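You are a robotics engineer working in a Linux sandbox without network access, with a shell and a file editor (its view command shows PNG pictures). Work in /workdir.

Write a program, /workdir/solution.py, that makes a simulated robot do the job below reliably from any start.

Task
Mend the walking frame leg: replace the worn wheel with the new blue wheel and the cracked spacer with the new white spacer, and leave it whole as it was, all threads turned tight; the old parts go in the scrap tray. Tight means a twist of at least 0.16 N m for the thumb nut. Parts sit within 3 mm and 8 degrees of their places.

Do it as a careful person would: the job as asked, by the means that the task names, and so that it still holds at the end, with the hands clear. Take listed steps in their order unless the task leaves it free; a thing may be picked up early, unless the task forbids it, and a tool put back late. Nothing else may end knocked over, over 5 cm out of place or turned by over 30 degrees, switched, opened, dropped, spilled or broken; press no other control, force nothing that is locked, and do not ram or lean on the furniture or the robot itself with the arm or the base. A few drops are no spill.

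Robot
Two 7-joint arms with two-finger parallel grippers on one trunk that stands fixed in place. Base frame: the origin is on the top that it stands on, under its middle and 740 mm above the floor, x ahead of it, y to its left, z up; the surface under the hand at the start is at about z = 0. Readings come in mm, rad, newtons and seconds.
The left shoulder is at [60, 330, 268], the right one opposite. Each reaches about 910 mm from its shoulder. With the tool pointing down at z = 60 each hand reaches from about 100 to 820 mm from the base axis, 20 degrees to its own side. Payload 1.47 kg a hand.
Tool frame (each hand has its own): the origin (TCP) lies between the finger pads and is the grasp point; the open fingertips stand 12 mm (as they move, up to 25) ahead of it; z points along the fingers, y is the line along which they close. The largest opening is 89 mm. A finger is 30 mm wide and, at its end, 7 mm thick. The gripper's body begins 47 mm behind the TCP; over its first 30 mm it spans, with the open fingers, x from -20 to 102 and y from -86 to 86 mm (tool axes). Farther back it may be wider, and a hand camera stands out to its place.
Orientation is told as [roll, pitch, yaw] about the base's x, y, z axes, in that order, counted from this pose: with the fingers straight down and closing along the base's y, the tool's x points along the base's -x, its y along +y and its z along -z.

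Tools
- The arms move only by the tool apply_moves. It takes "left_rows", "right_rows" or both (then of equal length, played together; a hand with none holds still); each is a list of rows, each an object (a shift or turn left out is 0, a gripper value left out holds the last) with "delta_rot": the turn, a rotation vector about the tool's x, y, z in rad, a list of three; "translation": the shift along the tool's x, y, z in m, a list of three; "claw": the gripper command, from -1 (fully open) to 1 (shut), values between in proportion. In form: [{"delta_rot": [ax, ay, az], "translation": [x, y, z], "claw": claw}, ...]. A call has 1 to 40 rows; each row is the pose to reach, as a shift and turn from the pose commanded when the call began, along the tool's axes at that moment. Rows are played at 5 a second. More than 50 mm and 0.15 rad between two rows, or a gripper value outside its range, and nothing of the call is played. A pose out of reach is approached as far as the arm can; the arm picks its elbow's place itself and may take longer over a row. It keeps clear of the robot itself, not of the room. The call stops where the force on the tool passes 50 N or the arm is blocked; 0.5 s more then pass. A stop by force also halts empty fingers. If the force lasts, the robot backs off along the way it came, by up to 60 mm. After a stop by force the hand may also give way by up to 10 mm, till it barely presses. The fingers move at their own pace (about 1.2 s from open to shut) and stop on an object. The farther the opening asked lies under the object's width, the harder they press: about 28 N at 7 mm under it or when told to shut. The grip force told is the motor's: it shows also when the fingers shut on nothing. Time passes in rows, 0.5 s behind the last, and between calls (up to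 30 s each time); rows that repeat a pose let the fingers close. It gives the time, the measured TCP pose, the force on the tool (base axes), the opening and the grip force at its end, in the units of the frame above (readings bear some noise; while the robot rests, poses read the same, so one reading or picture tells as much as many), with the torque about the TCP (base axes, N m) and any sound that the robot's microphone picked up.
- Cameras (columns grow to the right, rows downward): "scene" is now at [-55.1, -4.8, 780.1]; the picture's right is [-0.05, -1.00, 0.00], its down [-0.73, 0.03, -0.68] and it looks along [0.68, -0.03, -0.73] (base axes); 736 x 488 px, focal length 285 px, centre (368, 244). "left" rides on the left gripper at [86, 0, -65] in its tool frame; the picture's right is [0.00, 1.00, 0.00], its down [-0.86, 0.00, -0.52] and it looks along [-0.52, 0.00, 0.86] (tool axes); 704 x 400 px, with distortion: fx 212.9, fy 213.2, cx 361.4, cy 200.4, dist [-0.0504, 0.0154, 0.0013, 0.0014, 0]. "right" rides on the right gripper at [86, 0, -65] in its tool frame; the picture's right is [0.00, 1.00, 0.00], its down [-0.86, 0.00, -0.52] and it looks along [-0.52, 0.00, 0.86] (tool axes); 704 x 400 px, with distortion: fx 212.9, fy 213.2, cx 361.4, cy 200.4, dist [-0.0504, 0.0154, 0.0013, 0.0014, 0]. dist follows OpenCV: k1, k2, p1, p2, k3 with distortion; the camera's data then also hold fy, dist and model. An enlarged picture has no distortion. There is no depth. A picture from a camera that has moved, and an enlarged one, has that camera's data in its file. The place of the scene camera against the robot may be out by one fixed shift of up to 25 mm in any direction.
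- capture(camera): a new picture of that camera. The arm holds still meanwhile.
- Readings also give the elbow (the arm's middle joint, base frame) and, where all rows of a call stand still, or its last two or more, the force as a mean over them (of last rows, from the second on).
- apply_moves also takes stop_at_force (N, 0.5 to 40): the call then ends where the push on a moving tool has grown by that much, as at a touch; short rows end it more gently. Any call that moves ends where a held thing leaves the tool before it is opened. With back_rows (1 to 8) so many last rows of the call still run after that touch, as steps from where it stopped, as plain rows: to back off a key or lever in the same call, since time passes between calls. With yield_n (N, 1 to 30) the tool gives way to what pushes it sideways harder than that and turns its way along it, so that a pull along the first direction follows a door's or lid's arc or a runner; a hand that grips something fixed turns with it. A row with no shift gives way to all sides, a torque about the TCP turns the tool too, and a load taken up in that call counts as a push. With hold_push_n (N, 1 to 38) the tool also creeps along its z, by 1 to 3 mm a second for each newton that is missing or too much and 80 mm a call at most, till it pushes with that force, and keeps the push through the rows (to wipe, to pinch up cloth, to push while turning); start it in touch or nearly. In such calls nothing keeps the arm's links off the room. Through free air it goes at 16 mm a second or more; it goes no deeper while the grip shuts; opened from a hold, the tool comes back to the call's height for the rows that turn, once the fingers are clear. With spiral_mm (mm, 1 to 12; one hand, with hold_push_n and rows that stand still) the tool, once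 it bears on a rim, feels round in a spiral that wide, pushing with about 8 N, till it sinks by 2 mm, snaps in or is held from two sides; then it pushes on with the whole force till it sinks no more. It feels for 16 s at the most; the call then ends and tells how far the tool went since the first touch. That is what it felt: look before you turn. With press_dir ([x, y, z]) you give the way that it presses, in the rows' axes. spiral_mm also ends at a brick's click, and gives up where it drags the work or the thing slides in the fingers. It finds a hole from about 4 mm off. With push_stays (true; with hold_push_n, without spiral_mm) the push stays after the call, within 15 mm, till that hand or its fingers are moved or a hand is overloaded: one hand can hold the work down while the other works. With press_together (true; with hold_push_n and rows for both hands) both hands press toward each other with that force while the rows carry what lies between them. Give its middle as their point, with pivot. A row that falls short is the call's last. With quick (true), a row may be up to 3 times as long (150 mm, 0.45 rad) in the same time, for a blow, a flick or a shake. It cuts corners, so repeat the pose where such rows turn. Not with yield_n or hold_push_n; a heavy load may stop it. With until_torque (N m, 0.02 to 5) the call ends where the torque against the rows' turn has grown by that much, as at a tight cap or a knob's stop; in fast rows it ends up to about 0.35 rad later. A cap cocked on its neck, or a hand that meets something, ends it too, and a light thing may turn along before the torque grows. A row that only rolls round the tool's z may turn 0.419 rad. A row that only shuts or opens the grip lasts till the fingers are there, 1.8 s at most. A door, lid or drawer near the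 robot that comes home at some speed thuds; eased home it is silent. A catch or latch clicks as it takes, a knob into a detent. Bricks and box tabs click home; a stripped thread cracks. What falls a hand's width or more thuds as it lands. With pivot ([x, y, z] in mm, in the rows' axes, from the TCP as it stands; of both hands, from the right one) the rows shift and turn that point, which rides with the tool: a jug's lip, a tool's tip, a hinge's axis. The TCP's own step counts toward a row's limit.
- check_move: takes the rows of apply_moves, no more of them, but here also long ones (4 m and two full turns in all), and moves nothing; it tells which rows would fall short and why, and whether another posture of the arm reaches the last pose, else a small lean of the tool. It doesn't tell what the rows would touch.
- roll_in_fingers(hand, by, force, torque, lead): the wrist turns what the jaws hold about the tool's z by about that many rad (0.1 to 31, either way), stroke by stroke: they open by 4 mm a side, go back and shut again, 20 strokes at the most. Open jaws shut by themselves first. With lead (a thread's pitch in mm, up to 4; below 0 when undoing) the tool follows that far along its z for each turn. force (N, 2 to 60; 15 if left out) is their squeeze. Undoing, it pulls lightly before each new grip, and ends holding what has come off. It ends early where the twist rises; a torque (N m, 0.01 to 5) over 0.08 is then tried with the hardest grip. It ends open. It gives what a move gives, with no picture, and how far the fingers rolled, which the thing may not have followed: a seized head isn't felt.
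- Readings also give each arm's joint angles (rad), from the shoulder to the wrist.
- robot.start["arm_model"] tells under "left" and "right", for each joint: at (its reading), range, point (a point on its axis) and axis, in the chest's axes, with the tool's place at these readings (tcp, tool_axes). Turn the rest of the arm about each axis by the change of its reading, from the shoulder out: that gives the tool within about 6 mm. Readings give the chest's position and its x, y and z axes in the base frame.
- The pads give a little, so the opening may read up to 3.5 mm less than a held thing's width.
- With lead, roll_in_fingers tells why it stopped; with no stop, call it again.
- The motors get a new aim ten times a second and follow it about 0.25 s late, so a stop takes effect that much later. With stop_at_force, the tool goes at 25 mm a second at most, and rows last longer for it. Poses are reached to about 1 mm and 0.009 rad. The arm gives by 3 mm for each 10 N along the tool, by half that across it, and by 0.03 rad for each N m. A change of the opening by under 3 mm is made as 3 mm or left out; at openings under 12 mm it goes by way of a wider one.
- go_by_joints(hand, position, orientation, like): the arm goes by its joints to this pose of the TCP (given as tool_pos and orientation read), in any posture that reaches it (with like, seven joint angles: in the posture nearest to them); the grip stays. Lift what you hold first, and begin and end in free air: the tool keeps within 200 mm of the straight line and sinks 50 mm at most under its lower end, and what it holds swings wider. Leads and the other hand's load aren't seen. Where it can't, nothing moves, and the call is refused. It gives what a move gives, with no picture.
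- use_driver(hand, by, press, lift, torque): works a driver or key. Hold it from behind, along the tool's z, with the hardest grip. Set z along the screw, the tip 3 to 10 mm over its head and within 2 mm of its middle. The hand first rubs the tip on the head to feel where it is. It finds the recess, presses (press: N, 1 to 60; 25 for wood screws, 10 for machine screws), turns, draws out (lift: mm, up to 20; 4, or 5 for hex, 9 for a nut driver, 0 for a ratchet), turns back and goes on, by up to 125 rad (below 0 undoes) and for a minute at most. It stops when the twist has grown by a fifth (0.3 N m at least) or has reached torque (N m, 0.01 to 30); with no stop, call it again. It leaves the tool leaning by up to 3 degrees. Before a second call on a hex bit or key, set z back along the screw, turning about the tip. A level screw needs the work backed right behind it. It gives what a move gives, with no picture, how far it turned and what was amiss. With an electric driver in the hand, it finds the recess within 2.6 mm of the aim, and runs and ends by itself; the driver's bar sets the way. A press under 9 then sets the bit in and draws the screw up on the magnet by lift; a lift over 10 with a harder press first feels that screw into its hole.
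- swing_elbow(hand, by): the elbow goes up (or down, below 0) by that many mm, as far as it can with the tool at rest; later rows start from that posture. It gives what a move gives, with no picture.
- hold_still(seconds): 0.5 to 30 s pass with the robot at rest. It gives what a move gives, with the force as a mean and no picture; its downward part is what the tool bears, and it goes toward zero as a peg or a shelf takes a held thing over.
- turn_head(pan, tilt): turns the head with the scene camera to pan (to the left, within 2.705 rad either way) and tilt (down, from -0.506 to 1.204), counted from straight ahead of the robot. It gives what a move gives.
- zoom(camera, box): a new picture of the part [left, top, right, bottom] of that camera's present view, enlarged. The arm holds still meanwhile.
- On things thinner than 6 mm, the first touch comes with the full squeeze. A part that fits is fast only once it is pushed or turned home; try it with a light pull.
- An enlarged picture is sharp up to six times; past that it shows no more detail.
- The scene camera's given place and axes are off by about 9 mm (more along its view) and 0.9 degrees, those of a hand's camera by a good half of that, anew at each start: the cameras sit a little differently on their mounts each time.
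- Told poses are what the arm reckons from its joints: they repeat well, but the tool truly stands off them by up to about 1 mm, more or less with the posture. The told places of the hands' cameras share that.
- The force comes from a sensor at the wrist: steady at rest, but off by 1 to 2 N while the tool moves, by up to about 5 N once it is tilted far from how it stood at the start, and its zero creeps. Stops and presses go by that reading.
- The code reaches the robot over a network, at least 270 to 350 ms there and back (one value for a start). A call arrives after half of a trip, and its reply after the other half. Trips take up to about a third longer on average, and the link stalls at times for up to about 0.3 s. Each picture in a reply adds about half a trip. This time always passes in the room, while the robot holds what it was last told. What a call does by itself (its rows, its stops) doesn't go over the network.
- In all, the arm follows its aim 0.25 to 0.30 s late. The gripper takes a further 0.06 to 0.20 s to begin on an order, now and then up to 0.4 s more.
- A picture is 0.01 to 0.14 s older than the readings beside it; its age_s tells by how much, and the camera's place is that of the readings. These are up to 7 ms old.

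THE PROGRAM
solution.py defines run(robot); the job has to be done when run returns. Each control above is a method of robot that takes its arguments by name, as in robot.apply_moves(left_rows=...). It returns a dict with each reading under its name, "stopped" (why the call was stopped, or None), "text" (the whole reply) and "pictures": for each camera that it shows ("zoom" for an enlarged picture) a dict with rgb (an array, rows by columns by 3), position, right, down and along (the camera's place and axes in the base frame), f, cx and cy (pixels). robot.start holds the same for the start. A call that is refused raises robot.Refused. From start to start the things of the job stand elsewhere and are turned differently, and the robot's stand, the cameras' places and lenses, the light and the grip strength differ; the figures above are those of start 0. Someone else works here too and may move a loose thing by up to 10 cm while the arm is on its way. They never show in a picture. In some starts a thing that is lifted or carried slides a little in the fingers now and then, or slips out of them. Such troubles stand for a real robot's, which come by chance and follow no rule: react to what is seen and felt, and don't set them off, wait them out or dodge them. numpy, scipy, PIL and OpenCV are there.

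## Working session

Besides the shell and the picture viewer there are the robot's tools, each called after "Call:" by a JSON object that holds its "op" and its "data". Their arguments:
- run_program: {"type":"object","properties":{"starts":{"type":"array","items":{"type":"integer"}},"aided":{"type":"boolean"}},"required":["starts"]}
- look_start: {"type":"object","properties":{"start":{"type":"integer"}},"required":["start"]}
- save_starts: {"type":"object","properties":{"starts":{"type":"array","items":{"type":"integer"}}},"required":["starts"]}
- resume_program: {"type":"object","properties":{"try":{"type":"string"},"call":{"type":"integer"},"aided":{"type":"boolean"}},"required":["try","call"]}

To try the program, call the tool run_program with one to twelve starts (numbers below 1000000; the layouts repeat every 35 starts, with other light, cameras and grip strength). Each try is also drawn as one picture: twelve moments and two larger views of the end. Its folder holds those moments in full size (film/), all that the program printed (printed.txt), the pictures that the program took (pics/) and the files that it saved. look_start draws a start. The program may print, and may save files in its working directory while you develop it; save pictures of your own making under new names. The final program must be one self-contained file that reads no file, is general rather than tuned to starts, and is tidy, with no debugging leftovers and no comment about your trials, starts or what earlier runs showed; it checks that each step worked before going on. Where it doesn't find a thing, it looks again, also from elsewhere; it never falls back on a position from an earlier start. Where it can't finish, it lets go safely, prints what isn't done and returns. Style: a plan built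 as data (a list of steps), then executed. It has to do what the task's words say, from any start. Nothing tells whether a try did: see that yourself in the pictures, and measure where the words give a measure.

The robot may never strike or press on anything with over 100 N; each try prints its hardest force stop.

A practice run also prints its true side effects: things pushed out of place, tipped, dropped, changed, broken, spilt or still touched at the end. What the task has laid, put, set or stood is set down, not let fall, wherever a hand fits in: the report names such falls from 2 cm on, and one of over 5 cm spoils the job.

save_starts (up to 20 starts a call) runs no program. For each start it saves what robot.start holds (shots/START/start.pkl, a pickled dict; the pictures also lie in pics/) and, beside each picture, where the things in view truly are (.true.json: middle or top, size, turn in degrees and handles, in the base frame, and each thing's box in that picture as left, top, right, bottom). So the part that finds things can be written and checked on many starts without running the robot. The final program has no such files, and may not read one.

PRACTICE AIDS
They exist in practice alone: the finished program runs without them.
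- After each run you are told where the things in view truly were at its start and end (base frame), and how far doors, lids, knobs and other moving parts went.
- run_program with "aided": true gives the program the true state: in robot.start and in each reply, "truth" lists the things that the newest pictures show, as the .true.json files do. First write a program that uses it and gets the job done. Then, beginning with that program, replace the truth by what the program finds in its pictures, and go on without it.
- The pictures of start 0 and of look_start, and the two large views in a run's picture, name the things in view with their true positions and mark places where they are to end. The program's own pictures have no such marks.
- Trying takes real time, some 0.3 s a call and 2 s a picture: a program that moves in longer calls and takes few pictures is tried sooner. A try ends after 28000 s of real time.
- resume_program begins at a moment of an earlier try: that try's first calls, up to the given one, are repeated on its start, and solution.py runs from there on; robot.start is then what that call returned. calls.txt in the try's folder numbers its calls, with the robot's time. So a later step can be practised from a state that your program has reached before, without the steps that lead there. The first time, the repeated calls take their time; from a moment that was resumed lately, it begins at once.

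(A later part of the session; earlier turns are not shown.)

```bash
cd /workdir && cat src/a_geometry.py
```

```text
"""Mend the walking frame leg: swap its worn wheel and cracked spacer for new ones.

Lengths are in mm, angles in rad and forces in N, all in the robot's base frame.
A hand's pose is (x, y, z, heading, tilt): the place of the TCP, the direction in which
the hand's camera stands out, and the hand's lean toward that side.  The pads stay
upright in every such pose, so each of them can take an upright round part.
"""
import itertools
from dataclasses import dataclass, field

import cv2
import numpy as np
from scipy.optimize import least_squares, minimize
from scipy.spatial.transform import Rotation

UP = np.array([0.0, 0.0, 1.0])


class Trouble(Exception):
    """Something did not work out; the step may be tried again."""


def unit(v):
    return v / np.maximum(np.linalg.norm(v, axis=-1, keepdims=True), 1e-9)


def dot(a, b):
    return np.sum(a * b, axis=-1)


def level(angle):
    """The level unit vector that points along this angle."""
    return np.stack([np.cos(angle), np.sin(angle), np.zeros_like(angle, dtype=float)], axis=-1)


def at_height(point, z):
    return np.array([point[0], point[1], z], float)


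# ---------------------------------------------------------------- the things of the job

@dataclass(frozen=True)
class Kind:
    """A round part; heights count from its underside."""
    colour: str
    outline: tuple      # (radius, height) corners of its side, from the bottom up
    seat: float         # height of its underside when it sits on the axle
    grip_from: float    # how far down its side the fingertips may go
    axle_tilts: tuple   # leans of the hand with which it can come off or go on the axle

    @property
    def height(self):
        return self.outline[-1][1]

    @property
    def radius(self):
        return max(r for r, _ in self.outline)

    @property
    def width(self):
        """Its width where the fingers take it."""
        return 2 * max(r for r, z in self.outline if z > self.grip_from + 5)


WHEEL_OUTLINE = ((56, 0), (62.5, 7), (62.5, 17), (56, 24), (15, 24), (15, 38))
SPACER_OUTLINE = ((12, 0), (12, 16))
ANY_TILT = (0.0, -0.26, 0.26, -0.52, 0.52, -0.78)
PAST_THE_AXLE = (0.52,)     # an upright hand would meet the axle's tip with its palm
KINDS = {
    "end cap": Kind("red", ((9, 0), (9, 13.5), (5.5, 18)), 135, 1.5, (0.0,)),
    "thumb nut": Kind("black", ((15.7, 0), (15.7, 16)), 115.5, 1.5, (0.0,)),
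    "steel collar": Kind("steel", ((12, 0), (12, 9)), 106, 1.5, (0.0,)),
    "worn wheel": Kind("grey", WHEEL_OUTLINE, 68, 21, ANY_TILT),
    "blue wheel": Kind("blue", WHEEL_OUTLINE, 68, 21, ANY_TILT),
    "cracked spacer": Kind("yellow", SPACER_OUTLINE, 52, 1.5, PAST_THE_AXLE),
    "white spacer": Kind("white", SPACER_OUTLINE, 52, 1.5, PAST_THE_AXLE),
}
AXLE_TOP, AXLE_RADIUS = 145.0, 4.0
THREAD_PITCH, THREAD_START = 1.25, 123.5
TRAY_HALF, TRAY_WALL, TRAY_FLOOR = (115.0, 80.0), 26.0, 4.0
# The leaflet is a wedge: half its width, and the (depth, height) corners of its side.
LEAFLET_HALF, LEAFLET_SIDE = 210.0, ((96.5, 0.0), (-56.5, 265.0), (-96.5, 0.0))
# Base plate, clamps and tube of the leg: from and to (counted from the axle), half width, height.
LEG_BLOCKS = ((-37, 197, 47, 13), (72, 168, 37, 58), (-30, 272, 14, 49))


@dataclass
class Part:
    name: str
    place: str                  # "axle", "bench", "tray" or "hand"
    base: np.ndarray = None     # the middle of its underside; None while it is not found
    axis: np.ndarray = field(default_factory=UP.copy)

    @property
    def kind(self):
        return KINDS[self.name]


# ---------------------------------------------------------------- room: distances to solids

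def block(middle, angle, half, height):
    along, across = level(angle), level(angle + np.pi / 2)

    def distance(points):
        d = points - at_height(middle, 0)
        out = np.stack([abs(d @ along) - half[0], abs(d @ across) - half[1], d[..., 2] - height], axis=-1)
        return np.linalg.norm(np.maximum(out, 0), axis=-1) + np.minimum(out.max(axis=-1), 0)
    return distance


def post(base, radius, height):
    def distance(points):
        d = points - base
        side = np.hypot(d[..., 0], d[..., 1]) - radius
        end = abs(d[..., 2] - height / 2) - height / 2
        return np.hypot(np.maximum(side, 0), np.maximum(end, 0)) + np.minimum(np.maximum(side, end), 0)
    return distance


def wedge(middle, axes, spare):
    """The leaflet; the columns of axes are its depth, width and height directions."""
    corners = np.array(LEAFLET_SIDE)
    edges = np.roll(corners, -1, axis=0) - corners

    def distance(points):
        d = (points - middle) @ axes
        to = d[..., None, ::2] - corners
        share = np.clip(dot(to, edges) / dot(edges, edges), 0, 1)
        side = np.linalg.norm(to - share[..., None] * edges, axis=-1).min(axis=-1)
        inside = (edges[:, 0] * to[..., 1] > edges[:, 1] * to[..., 0]).all(axis=-1)
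        side, end = np.where(inside, -side, side), abs(d[..., 1]) - LEAFLET_HALF
        outside = np.hypot(np.maximum(side, 0), np.maximum(end, 0))
        return outside + np.minimum(np.maximum(side, end), 0) - spare
    return distance


class World:
    """What is known of the bench."""

    def __init__(self):
        self.parts = {name: Part(name, "bench" if name in ("blue wheel", "white spacer") else "axle")
                      for name in KINDS}
        self.axle = None            # the axle's foot on the bench top
        self.leg_angle = None       # direction from the axle along the leg
        self.tray = None            # middle, angle of its long side
        self.leaflet = None         # middle of its foot, axes
        self.bare_spots = None      # points with bare bench top all round

    def set_axle(self, point):
        self.axle = at_height(point, 0)
        for part in self.parts.values():
            if part.place == "axle":
                part.base = at_height(point, part.kind.seat)

    def solids(self):
        """(name, distance function) of all that a hand has to keep clear of."""
        found = [("axle", post(self.axle, AXLE_RADIUS + 2, AXLE_TOP))]
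        for start, end, half, height in LEG_BLOCKS:
            middle = self.axle + level(self.leg_angle) * (start + end) / 2
            found.append(("leg", block(middle, self.leg_angle, ((end - start) / 2, half), height)))
        if self.leaflet is not None:
            found.append(("leaflet", wedge(*self.leaflet, spare=10)))
        if self.tray is not None:
            middle, angle = self.tray
            for turn in range(4):
                out, length = TRAY_HALF[turn % 2], TRAY_HALF[1 - turn % 2]
                side = angle + turn * np.pi / 2
                found.append(("tray", block(middle + level(side) * (out - 2), side, (3, length), TRAY_WALL)))
        for part in self.parts.values():
            if part.place != "hand" and part.base is not None:
                kind = part.kind
                name = "axle" if part.place == "axle" else part.name
                if part.axis[2] > 0.9:
                    found.append((name, post(part.base, kind.width / 2, kind.height)))
                    found.append((name, post(part.base, kind.radius, min(kind.height, 25))))
                else:
                    middle = part.base + part.axis * kind.height / 2
                    reach = np.hypot(kind.radius, kind.height / 2)
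                    found.append((name, post(at_height(middle, 0), reach, middle[2] + kind.radius)))
        return found


# ---------------------------------------------------------------- the arm's shape and reach

SHOULDER = np.array([60.0, 330.0, 268.0])
UPPER_ARM, FOREARM = (293.0, 52.5), (342.5, 77.5)       # length along the link, offset of the elbow
WRIST_BACK, WRIST_OFFSET = 247.0, 76.0
MAX_STRETCH, MAX_TWIST, MIN_BEND = 640.0, 2.75, 0.35
TIP_DEPTH, PAD_HALF = 25.3, 15.0                        # fingertips ahead of the TCP when nearly shut
OPEN_BY = 22.0                                          # opening beyond a part's width


def tool_axes(poses):
    """The tool's x, y and z axes as columns."""
    heading, tilt = poses[..., 3], poses[..., 4, None]
    out = level(heading)
    return np.stack([out * np.cos(tilt) - UP * np.sin(tilt), level(heading - np.pi / 2),
                     -out * np.sin(tilt) - UP * np.cos(tilt)], axis=-1)


def raised(poses, by):
    return poses + np.array([0, 0, by, 0, 0])


def grip_offset(kind, tilt):
    """Where the middle of an upright part's underside lies in the tool frame when it is held."""
    toward_low_corner = 7.0 * np.clip(tilt / 0.3, -1, 1)
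    below = kind.grip_from + (PAD_HALF - abs(toward_low_corner)) * abs(np.sin(tilt))
    return np.array([toward_low_corner + below * np.sin(tilt), 0, TIP_DEPTH + below * np.cos(tilt)])


def pose_for(point, offset, heading, tilt):
    """The pose(s) in which the tool-frame offset lies at the point."""
    poses = np.zeros(np.shape(heading) + (5,))
    poses[..., 3], poses[..., 4] = heading, tilt
    poses[..., :3] = point - tool_axes(poses) @ offset
    return poses


def finger_balls(gap):
    """(x, y, z, radius) of balls that cover the fingers, in the tool frame."""
    return np.array([(x, side * (gap / 2 + radius - 2), z, radius) for side in (-1, 1) for x in (-9, 0, 9)
                     for z, radius in ((19, 6), (5, 8), (-12, 10))])


def body_balls(gap):
    knuckles = [(0, side * (gap / 2 + 21), z, 20) for side in (-1, 1) for z in (-35, -60)]
    palm = [(0, y, -67, 20) for y in (-30, 0, 30)]
    shaft = [(0, 0, -115, 48), (0, 0, -160, 46), (0, 0, -205, 46), (0, 0, -WRIST_BACK, 50)]
    camera = [(86, 0, -68, 30), (60, 0, -105, 22)]
    return np.array(knuckles + palm + shaft + camera, float)


def load_balls(kind, offset, axis):
    """Balls that cover a held part whose underside and axis are given in the tool frame."""
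    if kind.radius < 30:
        return np.array([[*(offset + axis * kind.height / 2), np.hypot(kind.radius, kind.height / 2)]])
    one = unit(np.cross(axis, [0, 1, 0]))
    two = np.cross(axis, one)
    return np.array([[*(offset + 12 * axis + (kind.radius - 12) * (np.cos(a) * one + np.sin(a) * two)), 13]
                     for a in np.arange(16) * np.pi / 8])


class Reach:
    """What one arm can do with its elbow up."""

    def __init__(self, sign):
        self.sign = sign
        self.shoulder = SHOULDER * [1, sign, 1]

    def outward(self, points):
        d = points[..., :2] - self.shoulder[:2]
        return np.arctan2(d[..., 1], d[..., 0])

    def posture(self, poses):
        """Stretch, wrist twist and wrist bend, the elbow, and balls that cover the links."""
        axes = tool_axes(poses)
        x, z = axes[..., 0], axes[..., 2]
        upper, fore = np.hypot(*UPPER_ARM), np.hypot(*FOREARM)
        flange = poses[:, :3] - WRIST_BACK * z
        along = unit(flange - self.shoulder)
        for _ in range(6):
            offset = unit(along - dot(along, z)[:, None] * z)
            wrist = flange - WRIST_OFFSET * offset
            span = wrist - self.shoulder
            stretch, flat = np.linalg.norm(span, axis=-1), unit(span * [1, 1, 0])
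            lean = np.arctan2(dot(span, flat), span[:, 2])

            def corner(near, far):
                return np.arccos(np.clip((near ** 2 + stretch ** 2 - far ** 2) / (2 * near * stretch), -1, 1))

            def leaning(angle):
                return flat * np.sin(angle)[:, None] + UP * np.cos(angle)[:, None]
            along = leaning(lean + corner(fore, upper) + np.arctan2(*FOREARM[::-1]))
        elbow = self.shoulder + upper * leaning(lean - corner(upper, fore))
        upward = leaning(lean - corner(upper, fore) - np.arctan2(*UPPER_ARM[::-1]))
        aside = np.cross(UP, flat)
        middles = ([wrist - along * back for back in (0, 70, 140, 210)]
                   + [elbow + aside * shift for shift in (-40, 0, 40)]
                   + [self.shoulder + upward * out for out in (130, 190, 250)])
        radii = np.array([62, 55, 52, 55, 55, 55, 55, 62, 60, 58])
        twist = np.arctan2(-dot(np.cross(offset, x), z), dot(offset, x))
        bend = np.arccos(np.clip(dot(along, z), -1, 1))
        return stretch, twist, bend, elbow, np.stack(middles, axis=1), radii

    def margins(self, poses, solids, gap, load=None, touching=()):
        """For each pose: how far it is from the arm's limits and from the nearest solid.

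        Both are in mm and below 0 where the pose won't do.  Fingers and load may meet
        the solids named in touching, and the rest of the hand may come closer to them.
        """
        stretch, twist, bend, _, links, link_radii = self.posture(poses)
        turned = np.maximum(abs(twist), abs(poses[:, 3] - self.outward(poses)) - 0.3)
        out = np.linalg.norm(poses[:, :2] - self.shoulder[:2], axis=-1)
        limits = np.min([MAX_STRETCH - stretch, 100 * (MAX_TWIST - turned), 100 * (bend - MIN_BEND), out - 230], axis=0)
        room = np.full(len(poses), 60.0)
        good = limits > -60
        tips = finger_balls(gap) if load is None else np.vstack([finger_balls(gap), load])
        balls = np.vstack([tips, body_balls(gap)])
        points = poses[good, None, :3] + np.einsum("nij,kj->nki", tool_axes(poses[good]), balls[:, :3])
        points = np.concatenate([points, links[good]], axis=1)
        radii = np.concatenate([balls[:, 3], link_radii])
        radii[:len(tips)] += 2
        radii[len(tips):] += 5
        least = (points[:, len(tips):, 2] - radii[len(tips):]).min(axis=1) * 4
        for name, distance in solids:
            first, worth = (len(tips), 3) if name in touching else (0, 1)
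            least = np.minimum(least, worth * (distance(points[:, first:]) - radii[first:]).min(axis=1))
        room[good] = np.minimum(least, 60)
        return limits, room

    def best_heading(self, point, offset, tilt, lift, solids, gap, load=None, touching=(), near=None):
        """(cost, pose) of the best way to bring the offset straight down to the point, or None."""
        headings = self.outward(point) + np.linspace(-2.8, 2.8, 29)
        poses = pose_for(point, offset, headings, tilt)
        column = np.concatenate([raised(poses, lift * share) for share in (0, 0.5, 1)])
        limits, room = (m.reshape(3, -1).min(axis=0) for m in self.margins(column, solids, gap, load, touching))
        cost = np.maximum(0, 45 - limits) + 1.5 * np.maximum(0, 25 - room)
        cost += 3 * abs(headings - (self.outward(point) if near is None else near))
        cost[(limits < 0) | (room < 0)] = np.inf
        best = np.argmin(cost)
        return (cost[best], poses[best]) if np.isfinite(cost[best]) else None

    def route(self, start, goal, solids, gap, load=None, touching=()):
        """Way points from start to goal through free air: the lowest roomy way that is found."""
        ends = self.margins(np.array([start, goal]), solids, gap, load, touching)
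        low = min(start[2], goal[2])
        ways = [[start, goal]]
        for z in low + np.array([0, 30, 60, 100, 140, 180, 230, 280, 330]):
            ways.append([start, raised(start, max(0, z - start[2])), raised(goal, max(0, z - goal[2])), goal])
        chance = np.random.default_rng(0)
        inward = -np.append(level(self.outward((start + goal) / 2)), [0, 0])
        for size in np.linspace(0.3, 1.3, 250):
            middle = [start + share * (goal - start) + size * inward * chance.uniform(0, 150)
                      + size * chance.uniform([-90, -90, 0, -0.8, 0], [90, 90, 220, 0.8, 0])
                      for share in np.sort(chance.choice([0, 0, 0.5, 1, 1], 2))]
            ways.append([start, *middle, goal])
        for want, tried in ((20, ways[:10]), (10, ways), (0, ways)):
            least_limit = min(want / 2, ends[0].min() - (1 if ends[0].min() > 0 else 20))
            least_room = min(want, ends[1].min() - 1)
            for way in tried:
                limits, room = self.margins(between(way, 12, 0.1), solids, gap, load, touching)
                if limits.min() >= least_limit and room.min() >= least_room:
                    return way
        raise Trouble("no free way for the arm")


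def between(way, step, turn):
    """Poses along the way points, at most step and turn apart."""
    poses = []
    for a, b in zip(way, way[1:]):
        count = int(np.ceil(max(np.linalg.norm((b - a)[:3]) / step, np.linalg.norm((b - a)[3:]) / turn, 0.1)))
        poses.extend(a + (b - a) * (i + 1) / count for i in range(count))
    return np.array(poses)
```

```bash
cd /workdir && cat src/b_choice.py src/c_picture.py src/e_arm.py
```

```text
# ---------------------------------------------------------------- choosing hand, grip and place

@dataclass
class Transfer:
    """One carry: the hand, its poses at both ends, and where the part is left."""
    side: str
    take: np.ndarray
    put: np.ndarray
    place: str
    spot: np.ndarray
    cost: float


REACH = {"left": Reach(1), "right": Reach(-1)}
HOVER = 48.0


def lift_from(place, spot):
    """How far a part rises from its spot until it, and the empty fingers, are in free air."""
    return AXLE_TOP + 22 - spot[2] if place == "axle" else HOVER


def spots_for(world, part, place):
    """(cost, point) of the spots at this place that could take the part, best first."""
    kind = part.kind
    if place == "axle":
        return [(0.0, at_height(world.axle, kind.seat))]
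    if place == "tray":
        middle, angle = world.tray
        offsets = ([(u, 0) for u in (-32, 32)] if kind.radius > 30
                   else itertools.product((-80, -62, 62, 80), (-35, 0, 35)))
        return [(0.0, at_height(middle + u * level(angle) + v * level(angle + np.pi / 2), TRAY_FLOOR))
                for u, v in offsets]
    spots = world.bare_spots
    room = np.min([distance(spots + 10 * UP) for name, distance in world.solids() if name != part.name], axis=0)
    room -= kind.radius
    if world.tray is not None:
        room[block(*world.tray, TRAY_HALF, TRAY_WALL)(spots) < 0] = 0
    cost = 0.12 * np.linalg.norm(spots - world.axle, axis=1) + 0.8 * np.maximum(0, 70 - room)
    return [(cost[i], spots[i]) for i in np.argsort(cost) if room[i] > 32]


def station(world, side, part, place, spot, tilt, near=None):
    """(cost, pose) for taking or leaving the upright part at a spot with this lean, or None."""
    kind = part.kind
    if place == "axle" and tilt not in kind.axle_tilts:
        return None
    offset = grip_offset(kind, tilt)
    if offset[2] - TIP_DEPTH > kind.height - 3:
        return None
    solids = [solid for solid in world.solids() if solid[0] != part.name]
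    load = load_balls(kind, offset, -np.array([np.sin(tilt), 0, np.cos(tilt)])) if place == "tray" else None
    touching = ("axle", "leg") if place == "axle" else ()
    return REACH[side].best_heading(spot, offset, tilt, lift_from(place, spot), solids,
                                    kind.width + OPEN_BY, load, touching, near)


def best_put(world, side, part, place, tilt, near=None, tries=10, onward=None):
    """(cost, pose, spot) for leaving the part; onward(spot) gives the cost of what follows from there."""
    best = None
    for spot_cost, spot in spots_for(world, part, place):
        found = station(world, side, part, place, spot, tilt, near)
        later = 0.0 if found is None or onward is None else onward(spot)
        if found is None or later is None:
            continue
        if best is None or spot_cost + found[0] + later < best[0]:
            best = (spot_cost + found[0] + later, found[1], spot)
        tries -= 1
        if tries == 0:
            break
    return best


def choose_transfer(world, part, place, side_costs):
    """The best carry toward the place: straight there, or to a spot on the bench to take it anew."""
    grips = list(itertools.product(REACH, ANY_TILT))

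    def grip_cost(side, tilt):
        return side_costs[side] + 45 * abs(tilt)

    takes = {grip: found for grip in grips
             if (found := station(world, grip[0], part, part.place, part.base, grip[1]))}
    options = []
    for (side, tilt), (cost, pose) in takes.items():
        if put := best_put(world, side, part, place, tilt, pose[3]):
            options.append(Transfer(side, pose, put[1], place, put[2], cost + put[0] + grip_cost(side, tilt)))
    if place != "bench" and takes and min((option.cost for option in options), default=np.inf) > 95:
        ends = {grip: put[0] + grip_cost(*grip) for grip in grips
                if (put := best_put(world, grip[0], part, place, grip[1]))}
        if ends:
            last_side, last_tilt = last = min(ends, key=ends.get)

            def onward(spot):
                again = station(world, last_side, part, "bench", spot, last_tilt)
                return again and again[0] + ends[last]
            for side, tilt in sorted(takes, key=lambda grip: takes[grip][0] + grip_cost(*grip))[:3]:
                cost, pose = takes[side, tilt]
                if put := best_put(world, side, part, "bench", tilt, pose[3], 25, onward):
                    options.append(Transfer(side, pose, put[1], "bench", put[2],
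                                            cost + put[0] + grip_cost(side, tilt) + 10))
    if not options:
        raise Trouble(f"no hand can bring the {part.name} to the {place}")
    return min(options, key=lambda option: option.cost)


# ---------------------------------------------------------------- pictures

class Picture:
    """A picture with its camera; mount holds the camera's shift and turn from its told place."""

    def __init__(self, data, mount=np.zeros(6)):
        self.data, self.rgb = data, data["rgb"]
        told = np.array([data["right"], data["down"], data["along"]], float).T
        self.eye = data["position"] + told @ mount[:3]
        self.axes = told @ Rotation.from_rotvec(mount[3:]).as_matrix()
        self.focal = np.array([data["f"], data.get("fy", data["f"])], float)
        self.centre = np.array([data["cx"], data["cy"]], float)
        self.dist = data.get("dist", np.zeros(5))
        self.size = np.array(self.rgb.shape[1::-1])

    def project(self, points):
        d = (points - self.eye) @ self.axes
        x, y = np.moveaxis(np.clip(d[..., :2] / np.maximum(d[..., 2:], 1e-3), -2.5, 2.5), -1, 0)
        k1, k2, p1, p2, _ = self.dist
        r2 = x * x + y * y
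        grow = 1 + k1 * r2 + k2 * r2 * r2
        bent = [x * grow + 2 * p1 * x * y + p2 * (r2 + 2 * x * x), y * grow + p1 * (r2 + 2 * y * y) + 2 * p2 * x * y]
        return np.stack(bent, axis=-1) * self.focal + self.centre

    def shows(self, pixels):
        return ((pixels >= 0) & (pixels <= self.size - 1)).all(axis=-1)

    def on_level(self, pixels, z):
        """The points at height z that an undistorted picture shows at these pixels."""
        flat = (pixels - self.centre) / self.focal
        rays = np.concatenate([flat, np.ones_like(flat[..., :1])], axis=-1) @ self.axes.T
        return self.eye + rays * ((z - self.eye[2]) / np.minimum(rays[..., 2], -1e-3))[..., None]

    def scale_at(self, point):
        """Pixels per mm."""
        return self.focal[0] / max((point - self.eye) @ self.axes[:, 2], 1.0)

    def box_round(self, point, reach):
        """The box of this picture's shape that shows all within reach of the point."""
        half = np.clip(reach * self.scale_at(point) / self.size[1], 1 / 12, 0.49) * self.size
        middle = np.clip(self.project(point), half, self.size - half)
        return [int(v) for v in np.concatenate([middle - half, middle + half])]


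# ---------------------------------------------------------------- moving one arm

FINGERS_DOWN = np.diag([-1.0, 1.0, -1.0])
WIDEST = 89.0
ROW_STEP, ROW_TURN = 24.0, 0.135
PARKING = np.array([250.0, 560.0, 400.0])


@dataclass
class Hold:
    """A part in the fingers: the middle of its underside and its axis, in the tool frame."""
    part: Part
    offset: np.ndarray
    axis: np.ndarray
    gap: float


class Arm:
    def __init__(self, robot, side):
        self.robot, self.side, self.reach = robot, side, REACH[side]
        self.reply = robot.start
        self.hold = None
        self.mount = None           # the hand camera's error, once it is measured
        parking = PARKING * [1, self.reach.sign, 1]
        self.parking = np.array([*parking, self.reach.outward(parking), 0])
        self.first_view = robot.start["pictures"][side]
        self.first_frame = self.position, self.axes

    def read(self, name):
        return np.array(self.reply[f"{self.side}_{name}"], float)

    @property
    def position(self):
        return self.read("tool_pos")

    @property
    def axes(self):
        return Rotation.from_euler("xyz", self.read("orientation")).as_matrix() @ FINGERS_DOWN

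    @property
    def gap(self):
        return float(self.read("finger_gap"))

    @property
    def pose(self):
        """The measured pose; the last joint tells which way round the hand is turned."""
        x, y, z = self.axes.T
        heading = np.arctan2(y[1], y[0]) + np.pi / 2
        about = self.reach.outward(self.position) + self.reach.sign * self.read("joint angles")[6]
        heading += 2 * np.pi * np.round((about - heading) / (2 * np.pi))
        return np.array([*self.position, heading, np.arctan2(-x[2], -z[2])])

    @property
    def elbow_astray(self):
        """Whether the elbow has drifted from where the planned ways expect it."""
        _, shoulder_lean, arm_roll = self.read("joint angles")[:3]
        off = np.linalg.norm(self.read("elbow") - self.reach.posture(self.pose[None])[3][0])
        return off > 100 or (abs(arm_roll) > 0.8 and shoulder_lean < 0.4)

    @property
    def load(self):
        return self.hold and load_balls(self.hold.part.kind, self.hold.offset, self.hold.axis)

    @property
    def held_base(self):
        return self.position + self.axes @ self.hold.offset

    def heard(self, sound):
        return any(sound in line for line in self.reply["text"].splitlines() if line.startswith("heard"))

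    def do(self, control, **arguments):
        """Calls a control and tells why it was stopped, if it was."""
        self.reply = getattr(self.robot, control)(**arguments)
        return self.reply["stopped"]

    def play(self, rows, **options):
        return self.do("apply_moves", **{f"{self.side}_rows": rows}, **options)

    def shift_row(self, shift):
        return {"translation": (shift @ self.axes / 1000).tolist()}

    def follow(self, way, step=ROW_STEP, opening=None, **options):
        """Goes through the way points, resting for a row at each corner."""
        way = [self.pose, *way]
        legs = [between(pair, step, ROW_TURN) for pair in zip(way, way[1:])]
        poses = np.concatenate([np.vstack([leg, leg[-1:]]) for leg in legs])[:-1]
        while len(poses):
            count = min(40, np.sum(np.cumprod(abs(poses[:, 3] - poses[0, 3]) < 2.5)))
            rows = [{**self.shift_row(pose[:3] - self.position),
                     "delta_rot": Rotation.from_matrix(self.axes.T @ tool_axes(pose)).as_rotvec().tolist(),
                     **({} if opening is None else {"claw": 1 - 2 * opening / WIDEST})} for pose in poses[:count]]
            if stopped := self.play(rows, **options):
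                return stopped
            poses = poses[count:]
        return None

    def settle(self, pose):
        """Goes to a pose close by and takes out what is left of the error."""
        for _ in range(2):
            error = abs(self.pose - pose)
            if (error[:3].max() < 0.7 and error[3:].max() < 0.008) or self.follow([pose], step=12):
                return

    def feel_down(self, by, force, step=2.0):
        """Sinks straight down; tells whether something was touched."""
        return bool(self.follow([raised(self.pose, -by)], step=step, stop_at_force=force))

    def rise(self, to, step=8.0):
        pose = self.pose
        if to > pose[2] + 1:
            self.follow([raised(pose, to - pose[2])], step=step)

    def open_to(self, gap):
        self.play([{"claw": float(np.clip(1 - 2 * gap / WIDEST, -1, 1))}])

    def press_down(self, force, **options):
        return self.play([{}] * 3, hold_push_n=force, press_dir=(-UP @ self.axes).tolist(), **options)

    def strain(self, way, most, done):
        """Pulls (way 1) or pushes (way -1) ever harder, giving way sideways, until done() or most N."""
        zero, start, aim = self.read("ft_force"), self.position, np.zeros(3)
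        force, finished = np.zeros(3), False
        while not finished and -way * force[2] < most and abs(aim[2]) < 45:
            shift = np.array([*(0.25 * force[:2]), 2.5 * way])
            stopped = self.play([self.shift_row(shift / 2), self.shift_row(shift)])
            aim = self.position - start if stopped else aim + shift
            force = self.read("ft_force") - zero
            finished = bool(stopped) or done()
        back = self.position - start - aim
        self.play([self.shift_row(back * share) for share in (0.33, 0.67, 1.0)])

    def unfold(self, pose):
        """Goes by the joints to a pose in free air, into the posture with the elbow up."""
        outward = self.reach.outward(pose)
        like = [-self.reach.sign * outward, 0.3, 0, 1.5, 0, 1.2, self.reach.sign * (pose[3] - outward)]
        orientation = Rotation.from_matrix(tool_axes(pose) @ FINGERS_DOWN).as_euler("xyz")
        if self.do("go_by_joints", hand=self.side, position=pose[:3].tolist(),
                   orientation=orientation.tolist(), like=[float(q) for q in like]):
            raise Trouble(f"the {self.side} arm was stopped on its way")

    def high_over(self, point):
        """An easy pose, above all things, in the direction of the point."""
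        outward = self.reach.outward(point)
        return np.array([*at_height(self.reach.shoulder + 490 * level(outward), 370), outward, 0])

    def picture(self, point=None, reach=1e4):
        """An enlarged picture of all within reach of the point, or else of the whole view."""
        position, axes = self.first_frame
        turn = self.axes @ axes.T
        view = {**self.first_view, "position": self.position + turn @ (self.first_view["position"] - position),
                **{name: turn @ self.first_view[name] for name in ("right", "down", "along")}}
        box = Picture(view).box_round(self.position if point is None else point, reach)
        data = self.robot.zoom(camera=self.side, box=box)["pictures"]["zoom"]
        return Picture(data) if self.mount is None else Picture(data, self.mount)
```

```bash
cd /workdir && cat src/f_job.py; cat dev/aid.py dev/log.py dev/data.py build.py
```

```text
# ---------------------------------------------------------------- the job

TRIES = 5
NUT_TWIST = 0.25            # N m, with a margin over what counts as tight


class Job:
    def __init__(self, robot):
        self.robot = robot
        self.world = World()
        self.arms = {side: Arm(robot, side) for side in REACH}
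        self.active = None          # the arm that is out over the bench

    # ---- getting about

    def call_out(self, side, toward):
        """Makes this arm the one that works, with the other one parked."""
        arm = self.arms[side]
        if self.active is not arm:
            self.park()
            self.active = arm
            arm.unfold(arm.high_over(toward))
        return arm

    def park(self):
        if arm := self.active:
            self.go(arm, arm.high_over(arm.position))
            arm.unfold(arm.parking)
            self.active = None

    def travel(self, arm, goal, opening=None):
        if arm.elbow_astray:
            high = arm.high_over(arm.position)
            self.go(arm, high)
            arm.unfold(high)
        self.go(arm, goal, opening)

    def go(self, arm, goal, opening=None):
        gap = max(arm.gap, opening or 0)
        way = arm.reach.route(arm.pose, goal, self.world.solids(), gap, arm.load)
        stopped = arm.follow(way[1:], opening=opening)
        self.check_hold(arm)
        if stopped or np.linalg.norm(arm.position - goal[:3]) > 5:
            raise Trouble("the arm did not get through")

    @staticmethod
    def check_hold(arm):
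        if arm.hold and arm.gap < arm.hold.gap - 4:
            raise Trouble(f"the {arm.hold.part.name} slipped out of the fingers")

    # ---- looking

    def look_round(self):
        for arm in self.arms.values():
            arm.rise(PARKING[2] + 20, step=ROW_STEP)
            arm.unfold(arm.parking)
        self.robot.turn_head(pan=0.0, tilt=0.95)
        scene = Picture(self.robot.capture(camera="scene")["pictures"]["scene"])
        box = scene.box_round(np.array([500.0, 0.0, 0.0]), 440)
        scene = Picture(self.robot.zoom(camera="scene", box=box)["pictures"]["zoom"])
        read_scene(self.world, scene)
        arm = self.call_out(self.worker(), self.world.axle)
        pictures = []
        for turn in (0, 1.9, -1.9):
            self.travel(arm, arm.high_over(self.world.axle) + [0, 0, -30, turn, 0])
            pictures.append(arm.picture())
        read_bench(self.world, pictures)
        cap = self.world.parts["end cap"]
        self.calibrate(arm, cap, station(self.world, arm.side, cap, "axle", cap.base, 0.0)[1])
        self.world.set_axle(cap.base)

    def worker(self):
        return min(REACH, key=lambda side: np.linalg.norm((self.world.axle - REACH[side].shoulder)[:2]))

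    def calibrate(self, arm, part, pose):
        """Finds the hand camera's error, and the part, from pictures of it taken all round."""
        offset = (part.base - pose[:3]) @ tool_axes(pose)
        pictures = []
        for turn, lift in ((0, 130), (1.3, 130), (1.3, 45), (0, 45), (-1.3, 45), (-1.3, 130)):
            for share in (1, 0.6, 0.3):
                view = raised(pose_for(part.base, offset, np.float64(pose[3] + share * turn), pose[4]), lift)
                if min(arm.reach.margins(view[None], self.world.solids(), WIDEST))[0] > 5:
                    self.travel(arm, view, WIDEST)
                    pictures.append(arm.picture(part.base + UP * part.kind.height / 2, part.kind.radius + 35))
                    break
        arm.mount, part.base = solve_mount(pictures, part)

    def look_at(self, arm, part):
        picture = arm.picture(part.base + UP * part.kind.height / 2, part.kind.radius + 35)
        found = find_near(picture, part)
        if found is not None:
            part.base, part.axis = found
        return found is not None

    def look_in_hand(self, arm):
        hold = arm.hold
        picture = arm.picture(arm.held_base + arm.axes @ hold.axis * hold.part.kind.height / 2, 40)
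        hold.offset, hold.axis = find_held(picture, arm)

    # ---- taking

    def take(self, arm, part, pose):
        kind = part.kind
        offset = grip_offset(kind, pose[4])
        lift = lift_from(part.place, part.base)
        if part.place != "axle" and arm.mount is None:
            self.calibrate(arm, part, pose)
            pose = pose_for(part.base, offset, pose[3], pose[4])
        self.travel(arm, raised(pose, lift), kind.width + OPEN_BY)
        if part.place != "axle":
            before = part.base
            if not self.look_at(arm, part):
                part.base = None
                raise Trouble(f"the {part.name} is not where it was")
            if np.linalg.norm(part.base - before) > 12:
                raise Trouble(f"the {part.name} has moved")
            pose = pose_for(part.base, offset, pose[3], pose[4])
        clear = raised(pose, kind.height - kind.grip_from + 6)
        if arm.follow([raised(pose, lift), clear], step=8, stop_at_force=5) or \
                arm.follow([pose], step=3, stop_at_force=5):
            raise Trouble(f"the fingers met something over the {part.name}")
        arm.settle(pose)
        arm.open_to(0)
        if not -4 < arm.gap - kind.width < 2:
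            raise Trouble(f"the fingers missed the {part.name}")
        offset = (part.base - arm.position) @ arm.axes * [1, 0, 1]
        on_axle = part.place == "axle"
        arm.hold = Hold(part, offset, part.axis @ arm.axes, arm.gap)
        if on_axle and part.name == "end cap":
            self.pull_off(arm)
        elif on_axle and part.name == "thumb nut":
            self.screw_off(arm)
        part.place = "hand"
        arm.rise(pose[2] + lift, step=5)
        self.check_hold(arm)

    @staticmethod
    def pull_off(arm):
        start = arm.position[2]
        arm.strain(1, 42, lambda: arm.heard("pop") or arm.position[2] > start + 7)

    @staticmethod
    def screw_off(arm):
        for _ in range(6):
            stopped = arm.do("roll_in_fingers", hand=arm.side, by=-20, lead=-THREAD_PITCH, force=30)
            if stopped and "come off" in stopped:
                return
        arm.hold = None
        raise Trouble("the thumb nut does not come off")

    # ---- leaving

    def let_go(self, arm, place):
        part = arm.hold.part
        part.place, part.base, part.axis = place, arm.held_base, UP.copy()
        part.base[2] = {"bench": 0, "tray": TRAY_FLOOR, "axle": part.kind.seat}[place]
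        if place == "axle":
            part.base[:2] = self.world.axle[:2]
        arm.hold = None
        arm.open_to(part.kind.width + OPEN_BY)
        arm.rise(arm.position[2] + lift_from(place, part.base))

    def set_down(self, arm, move):
        hold = arm.hold
        pose = pose_for(move.spot, hold.offset, move.put[3], move.put[4])
        self.travel(arm, raised(pose, HOVER))
        touched = arm.feel_down(HOVER - 10, 3, step=5) or arm.feel_down(20, 3)
        if not touched or arm.held_base[2] > move.spot[2] + 12:
            raise Trouble(f"the {hold.part.name} found no footing")
        self.check_hold(arm)
        self.let_go(arm, move.place)
        if arm.mount is not None and not self.look_at(arm, hold.part):
            hold.part.base = None

    def thread_on(self, arm, move):
        hold = arm.hold
        kind = hold.part.kind

        def over_axle(z):
            lean = np.arctan2(-hold.axis[0], -hold.axis[2])
            return pose_for(at_height(self.world.axle, z), hold.offset, move.put[3], lean)
        self.travel(arm, over_axle(AXLE_TOP + 22))
        self.look_in_hand(arm)
        arm.settle(over_axle(AXLE_TOP + 7))
        rest = THREAD_START if hold.part.name == "thumb nut" else kind.seat
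        arm.feel_down(AXLE_TOP + 7 - max(rest - 2, AXLE_TOP - 14), 4, step=1.2)
        if arm.held_base[2] > AXLE_TOP - 5:
            arm.press_down(8, spiral_mm=4)
        for _ in range(5):
            self.check_hold(arm)
            if arm.held_base[2] < rest + 3:
                break
            arm.feel_down(arm.held_base[2] - rest + 4, 6, step=3)
        else:
            raise Trouble(f"the {hold.part.name} does not go down the axle")
        arm.press_down(6)
        if hold.part.name == "thumb nut":
            self.screw_on(arm)
        elif hold.part.name == "end cap":
            arm.strain(-1, 38, lambda: arm.heard("snap"))
        self.let_go(arm, "axle")
        if arm.mount is not None:
            arm.picture(hold.part.base + UP * kind.height / 2, kind.radius + 35)

    @staticmethod
    def screw_on(arm):
        for _ in range(5):
            stopped = arm.do("roll_in_fingers", hand=arm.side, by=31, lead=THREAD_PITCH, force=30, torque=NUT_TWIST)
            if stopped:
                return
        raise Trouble("the thumb nut does not get tight")

    # ---- the steps of the plan

    def bring(self, name, place):
        part = self.world.parts[name]
        while part.place != place:
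            if part.base is None:
                self.search(part)
                continue
            costs = {side: 0 if self.arms[side] is self.active else 40 for side in REACH}
            move = choose_transfer(self.world, part, place, costs)
            arm = self.call_out(move.side, part.base)
            self.take(arm, part, move.take)
            if move.place == "axle":
                self.thread_on(arm, move)
            else:
                self.set_down(arm, move)

    def search(self, part):
        raise Trouble("search")

    def recover(self):
        arm = self.active
        arm.picture()
        raise SystemExit

    def finish(self):
        self.park()


PLAN = [
    ("look over the bench", Job.look_round, ()),
    ("pull off the end cap", Job.bring, ("end cap", "bench")),
    ("unscrew the thumb nut", Job.bring, ("thumb nut", "bench")),
    ("lift off the steel collar", Job.bring, ("steel collar", "bench")),
    ("put the worn wheel in the scrap tray", Job.bring, ("worn wheel", "tray")),
    ("put the cracked spacer in the scrap tray", Job.bring, ("cracked spacer", "tray")),
    ("fit the white spacer", Job.bring, ("white spacer", "axle")),
    ("fit the blue wheel", Job.bring, ("blue wheel", "axle")),
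    ("refit the steel collar", Job.bring, ("steel collar", "axle")),
    ("screw the thumb nut tight", Job.bring, ("thumb nut", "axle")),
    ("press on the end cap", Job.bring, ("end cap", "axle")),
    ("take the hands clear", Job.finish, ()),
]


def run(robot):
    job = Job(robot)
    for number, (words, action, arguments) in enumerate(PLAN):
        for _ in range(TRIES):
            try:
                action(job, *arguments)
                print("done:", words)
                break
            except (Trouble, robot.Refused) as trouble:
                print(f"trouble ({words}): {trouble}")
                job.recover()
        else:
            print("not done:", "; ".join(step[0] for step in PLAN[number:]))
            return


# ======== dev hooks: truth instead of vision
TRUTH = {}
LEAF = {(540, 90, 691, -76): ([310.0, 33.0, 133.0], 99.0, 0, 3), (540, -10, 687, -218): ([290.0, 2.0, 133.0], 91.0, 0, 4), (540, 90, 674, -257): ([281.0, 0.0, 133.0], 91.0, 0, 23), (540, -60, 621, -432): ([288.0, -157.0, 133.0], 90.0, 0, 33), (590, -10, 675, -337): ([355.0, -66.0, 133.0], 96.0, 0, 8), (590, -60, 723, -351): ([384.0, -55.0, 133.0], 98.0, 0, 7), (640, -110, 771, -432): ([414.0, -114.0, 133.0], 93.0, 0, 5), (540, -60, 657, -413): ([316.0, -7.0, 133.0], 92.0, 0, 17), (640, -110, 746, -452): ([403.0, -186.0, 133.0], 86.0, 0, 0), (590, -60, 718, -397): ([329.0, -20.0, 133.0], 90.0, 0, 26), (540, -10, 708, -286): ([414.0, 13.0, 123.0], 22.0, 99, 6), (590, 140, 705, -219): ([387.0, 32.0, 133.0], 86.0, 0, 27), (590, -60, 735, -281): ([365.0, -72.0, 133.0], 101.0, 0, 28), (640, -110, 741, -411): ([402.0, -137.0, 133.0], 95.0, 0, 21), (540, -10, 632, -351): ([323.0, 16.0, 133.0], 91.0, 0, 2), (540, -10, 691, -234): ([279.0, -49.0, 133.0], 89.0, 0, 11), (590, 40, 754, -285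): ([321.0, 40.0, 133.0], 90.0, 0, 25), (640, 190, 765, -146): ([412.0, 141.0, 133.0], 85.0, 0, 13), (540, -60, 621, -413): ([281.0, -139.0, 133.0], 90.0, 0, 14), (540, -110, 643, -472): ([496.0, -191.0, 101.0], -166.0, 88, 15), (590, -10, 693, -372): ([326.0, 8.0, 133.0], 91.0, 0, 19), (540, 90, 695, -179): ([358.0, 20.0, 133.0], 76.0, 0, 29), (540, 90, 648, -267): ([301.0, 1.0, 133.0], 94.0, 0, 30), (590, 40, 712, -314): ([377.0, 34.0, 133.0], 78.0, 0, 24), (640, -110, 757, -442): ([382.0, -53.0, 133.0], 91.0, 0, 1), (540, -110, 677, -324): ([312.0, -17.0, 133.0], 88.0, 0, 31), (590, 40, 689, -326): ([384.0, -14.0, 133.0], 96.0, 0, 22), (590, -10, 706, -340): ([321.0, -10.0, 133.0], 90.0, 0, 20), (590, -10, 692, -365): ([325.0, -6.0, 133.0], 90.0, 0, 10), (540, -10, 581, -397): ([273.0, 14.0, 133.0], 90.0, 0, 18), (540, 40, 657, -325): ([325.0, -1.0, 133.0], 96.0, 0, 32), (540, 90, 676, -257): ([294.0, 31.0, 133.0], 95.0, 0, 12), (590, -60, 690, -399): ([381.0, -89.0, 133.0], 96.0, 0, 16), (640, -110, 771, -431): ([414.0, -114.0, 133.0], 93.0, 0, 5), (590, 90, 730, -249): ([371.0, 35.0, 133.0], 80.0, 0, 34)}
def _learn(p): TRUTH.update(p.data['truth']); return p.data['truth']
def _base(t, kind): return np.array(t['centre'], float) - UP * kind.height / 2
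def read_scene(world, scene):
    T = _learn(scene); world.set_axle(T['worn wheel']['centre']); world.leg_angle = -np.pi / 2
    t = T['scrap tray']; k = np.array(T['worn wheel']['centre'][:2] + t.get('top', t.get('centre'))[:2]); l = LEAF[min(LEAF, key=lambda q: np.linalg.norm(q - k))]
    world.leaflet = (at_height(l[0], 0), Rotation.from_euler('z', np.radians(l[1] - 90)).as_matrix())
def read_bench(world, pictures):
    for p in pictures: _learn(p)
    for n in ('blue wheel', 'white spacer'): world.parts[n].base = at_height(TRUTH[n]['centre'], 0)
    t = TRUTH['scrap tray']; world.tray = (at_height(t.get('top', t.get('centre')), 0), np.radians(t['yaw']))
    world.bare_spots = np.array([[x, y, 0] for x in world.axle[0] + np.arange(-200, 211, 30) for y in world.axle[1] + np.arange(-450, 400, 30)], float)
def solve_mount(pictures, part):
    for p in pictures: _learn(p)
    return np.zeros(6), at_height(TRUTH[part.name]['centre'], part.base[2])
def find_near(picture, part):
    t = _learn(picture).get(part.name)
    _say('look', part.name, part.base, t and (t['centre'], t.get('tilt')))
    return t and (at_height(t['centre'], part.base[2]), UP.copy())
def find_held(picture, arm):
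    h = arm.hold; t = _learn(picture).get(h.part.name)
    off = (_base(t, h.part.kind) - arm.position) @ arm.axes
    _say('held', h.part.name, h.offset, 'true', off, 'tilt', t.get('tilt'))
    return (h.offset if np.linalg.norm(off - h.offset) < 2 else off * [1, 0, 1]), h.axis
def _search(self, part):
    arm = self.active
    for k in range(2):
        T = _learn(arm.picture() if k else Picture(self.robot.capture(camera='scene')['pictures']['scene']))
        if part.name in T: break
    t = T[part.name]; _say('search', t)
    if t['tilt'] > 10: raise SystemExit
    part.base = at_height(t['centre'], 0); part.place = 'bench'
Job.search = _search
def _recover(self):
    arm = self.active
    T = _learn(arm.picture()); _say({k: (t.get('centre'), t.get('tilt')) for k, t in T.items()})
    if arm.hold:
        if arm.gap > arm.hold.gap - 4: raise SystemExit
        arm.hold.part.place = 'bench'; arm.hold.part.base = None; arm.hold = None
    arm.open_to(60); arm.rise(230)
Job.recover = _recover

_take = Job.take
def _take2(self, arm, part, pose):
    _take(self, arm, part, pose); self.look_in_hand(arm)
Job.take = _take2
_feel = Arm.feel_down
def _feel2(self, by, force, step=2.0):
    if step == 5 and self.hold:
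        STATE['job'].look_in_hand(self)
        if 'tray' in str(__import__('sys')._getframe(1).f_locals['move'].place): self.picture()
    return _feel(self, by, force, step)
Arm.feel_down = _feel2
_fh = find_held
def find_held(picture, arm):
    if arm.hold.part.name not in picture.data['truth']: _say('held unseen'); return arm.hold.offset, arm.hold.axis
    return _fh(picture, arm)


# ======== dev hooks: logging
import pickle, time as _time
np.set_printoptions(precision=2, suppress=True, linewidth=200)
LOG = []
STATE = {}
_print = print
def _say(*a):
    with open('log.txt', 'a') as f: _print('   ', *a, file=f)
def print(*a):
    _say('>>', *a)
    if not a[0].startswith('done'): _print(*a, flush=True)
_do = Arm.do
_KNOWN = ('time', 'left_', 'right_', 'chest', 'head pan', 'left joints allow', 'right joints allow', 'truth')
def _logged_do(self, control, **arguments):
    import sys
    stopped = _do(self, control, **arguments)
    STATE['n'] = STATE.get('n', 0) + 1
    f = sys._getframe(1); names = []
    while f and len(names) < 3:
        if f.f_code.co_name not in ('play', 'follow'): names.append(f.f_code.co_name)
        f = f.f_back
    extra = [l[:110] for l in self.reply['text'].split('\n') if not l.startswith(_KNOWN)]
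    q = self.read('joint angles')
    _say(f"#{STATE['n']} t{self.reply['time']:.0f} {self.side[0]} {'<'.join(names[:2])}", self.pose, 'F', self.read('ft_force'), 'Mz', self.read('moment')[2], 'gap', self.gap, 'q237', q[[1, 2, 6]], 'el', int(np.linalg.norm(self.read('elbow') - self.reach.posture(self.pose[None])[3][0])), *extra)
    return stopped
Arm.do = _logged_do
class _Robot:
    def __init__(s, robot):
        s.r = robot; s.Refused = robot.Refused; s.start = dict(robot.start)
        if 'left' not in (s.start.get('pictures') or {}):
            s.start['pictures'] = {c: robot.capture(camera=c)['pictures'][c] for c in ('left', 'right')}
    def __getattr__(s, name):
        fn = getattr(s.r, name)
        if name == 'turn_head': STATE['n'] = STATE.get('n', 0) + 1
        if name not in ('zoom', 'capture'): return fn
        def call(**kw):
            import sys
            r = fn(**kw); STATE['n'] = STATE.get('n', 0) + 1
            data = next(iter(r['pictures'].values()))
            data['truth'] = {t['name']: t for t in r.get('truth', [])}
            f = sys._getframe(1); names = []
            while f and len(names) < 4: names.append(f.f_code.co_name); f = f.f_back
            job = STATE['job']; arm = job.arms.get(kw['camera'])
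            e = dict(n=STATE['n'], cam=kw['camera'], why=names, truth=data['truth'], parts={k: (p.place, p.base, p.axis) for k, p in job.world.parts.items()})
            fl = sys._getframe(2).f_locals
            if 'part' in fl: e['part'] = fl['part'].name
            elif 'hold' in fl: e['part'] = fl['hold'].part.name
            if arm: e.update(position=arm.position, axes=arm.axes, gap=arm.gap, mount=arm.mount, hold=arm.hold and (arm.hold.part.name, arm.hold.offset, arm.hold.axis))
            data['n'] = STATE['n']
            LOG.append(e); pickle.dump(LOG, open('log.pkl', 'wb'))
            return r
        return call
_init = Job.__init__
def _logged_init(self, robot):
    STATE['job'] = self; _init(self, robot)
Job.__init__ = _logged_init
_run = run
def run(robot):
    t0 = _time.time()
    try: _run(_Robot(robot))
    except SystemExit: pass
    print('real s', round(_time.time() - t0))
import glob,json,pickle,os,numpy as np
from PIL import Image, ImageDraw
exec(''.join(open(f).read() for f in sorted(glob.glob('/workdir/src/*.py'))))
np.set_printoptions(precision=2,suppress=True,linewidth=170)
def loadpic(f):
    p=json.load(open(f.replace('.png','.json'))); p={k:(np.array(v) if isinstance(v,list) else v) for k,v in p.items()}
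    p['rgb']=np.array(Image.open(f).convert('RGB')); return p
def entries(d):
    L=pickle.load(open(d+'/log.pkl','rb')); F=sorted(f for f in glob.glob(d+'/pics/*.png') if not os.path.basename(f).startswith('000'))
    F=F[len(F)-len(L):]
    for e,f in zip(L,F): e['file']=f; e['run']=d
    return L
def pic(e,mount=None): return Picture(loadpic(e['file']),np.zeros(6) if mount is None else mount)
def sheet(ims,cols,w=300,out='/workdir/m.png'):
    h=int(w*ims[0][0].shape[0]/ims[0][0].shape[1]); T=[]
    for im,t in ims:
        c=Image.fromarray(im).resize((w,h),Image.LANCZOS); ImageDraw.Draw(c).text((2,2),t,fill=(255,255,0)); T.append(np.array(c))
    while len(T)%cols: T.append(np.zeros_like(T[0]))
    Image.fromarray(np.vstack([np.hstack(T[i:i+cols]) for i in range(0,len(T),cols)])).save(out)
RUNS=sorted(glob.glob('/workdir/runs/02[01]_start*'))
import glob, sys
text = ''.join(open(f).read() for f in sorted(glob.glob('src/*.py')))
for hook in sys.argv[1:]: text += open(f'dev/{hook}.py').read()
open('solution.py', 'w').write(text)
compile(text, 'solution.py', 'exec'); print(len(text.splitlines()), 'lines')
```

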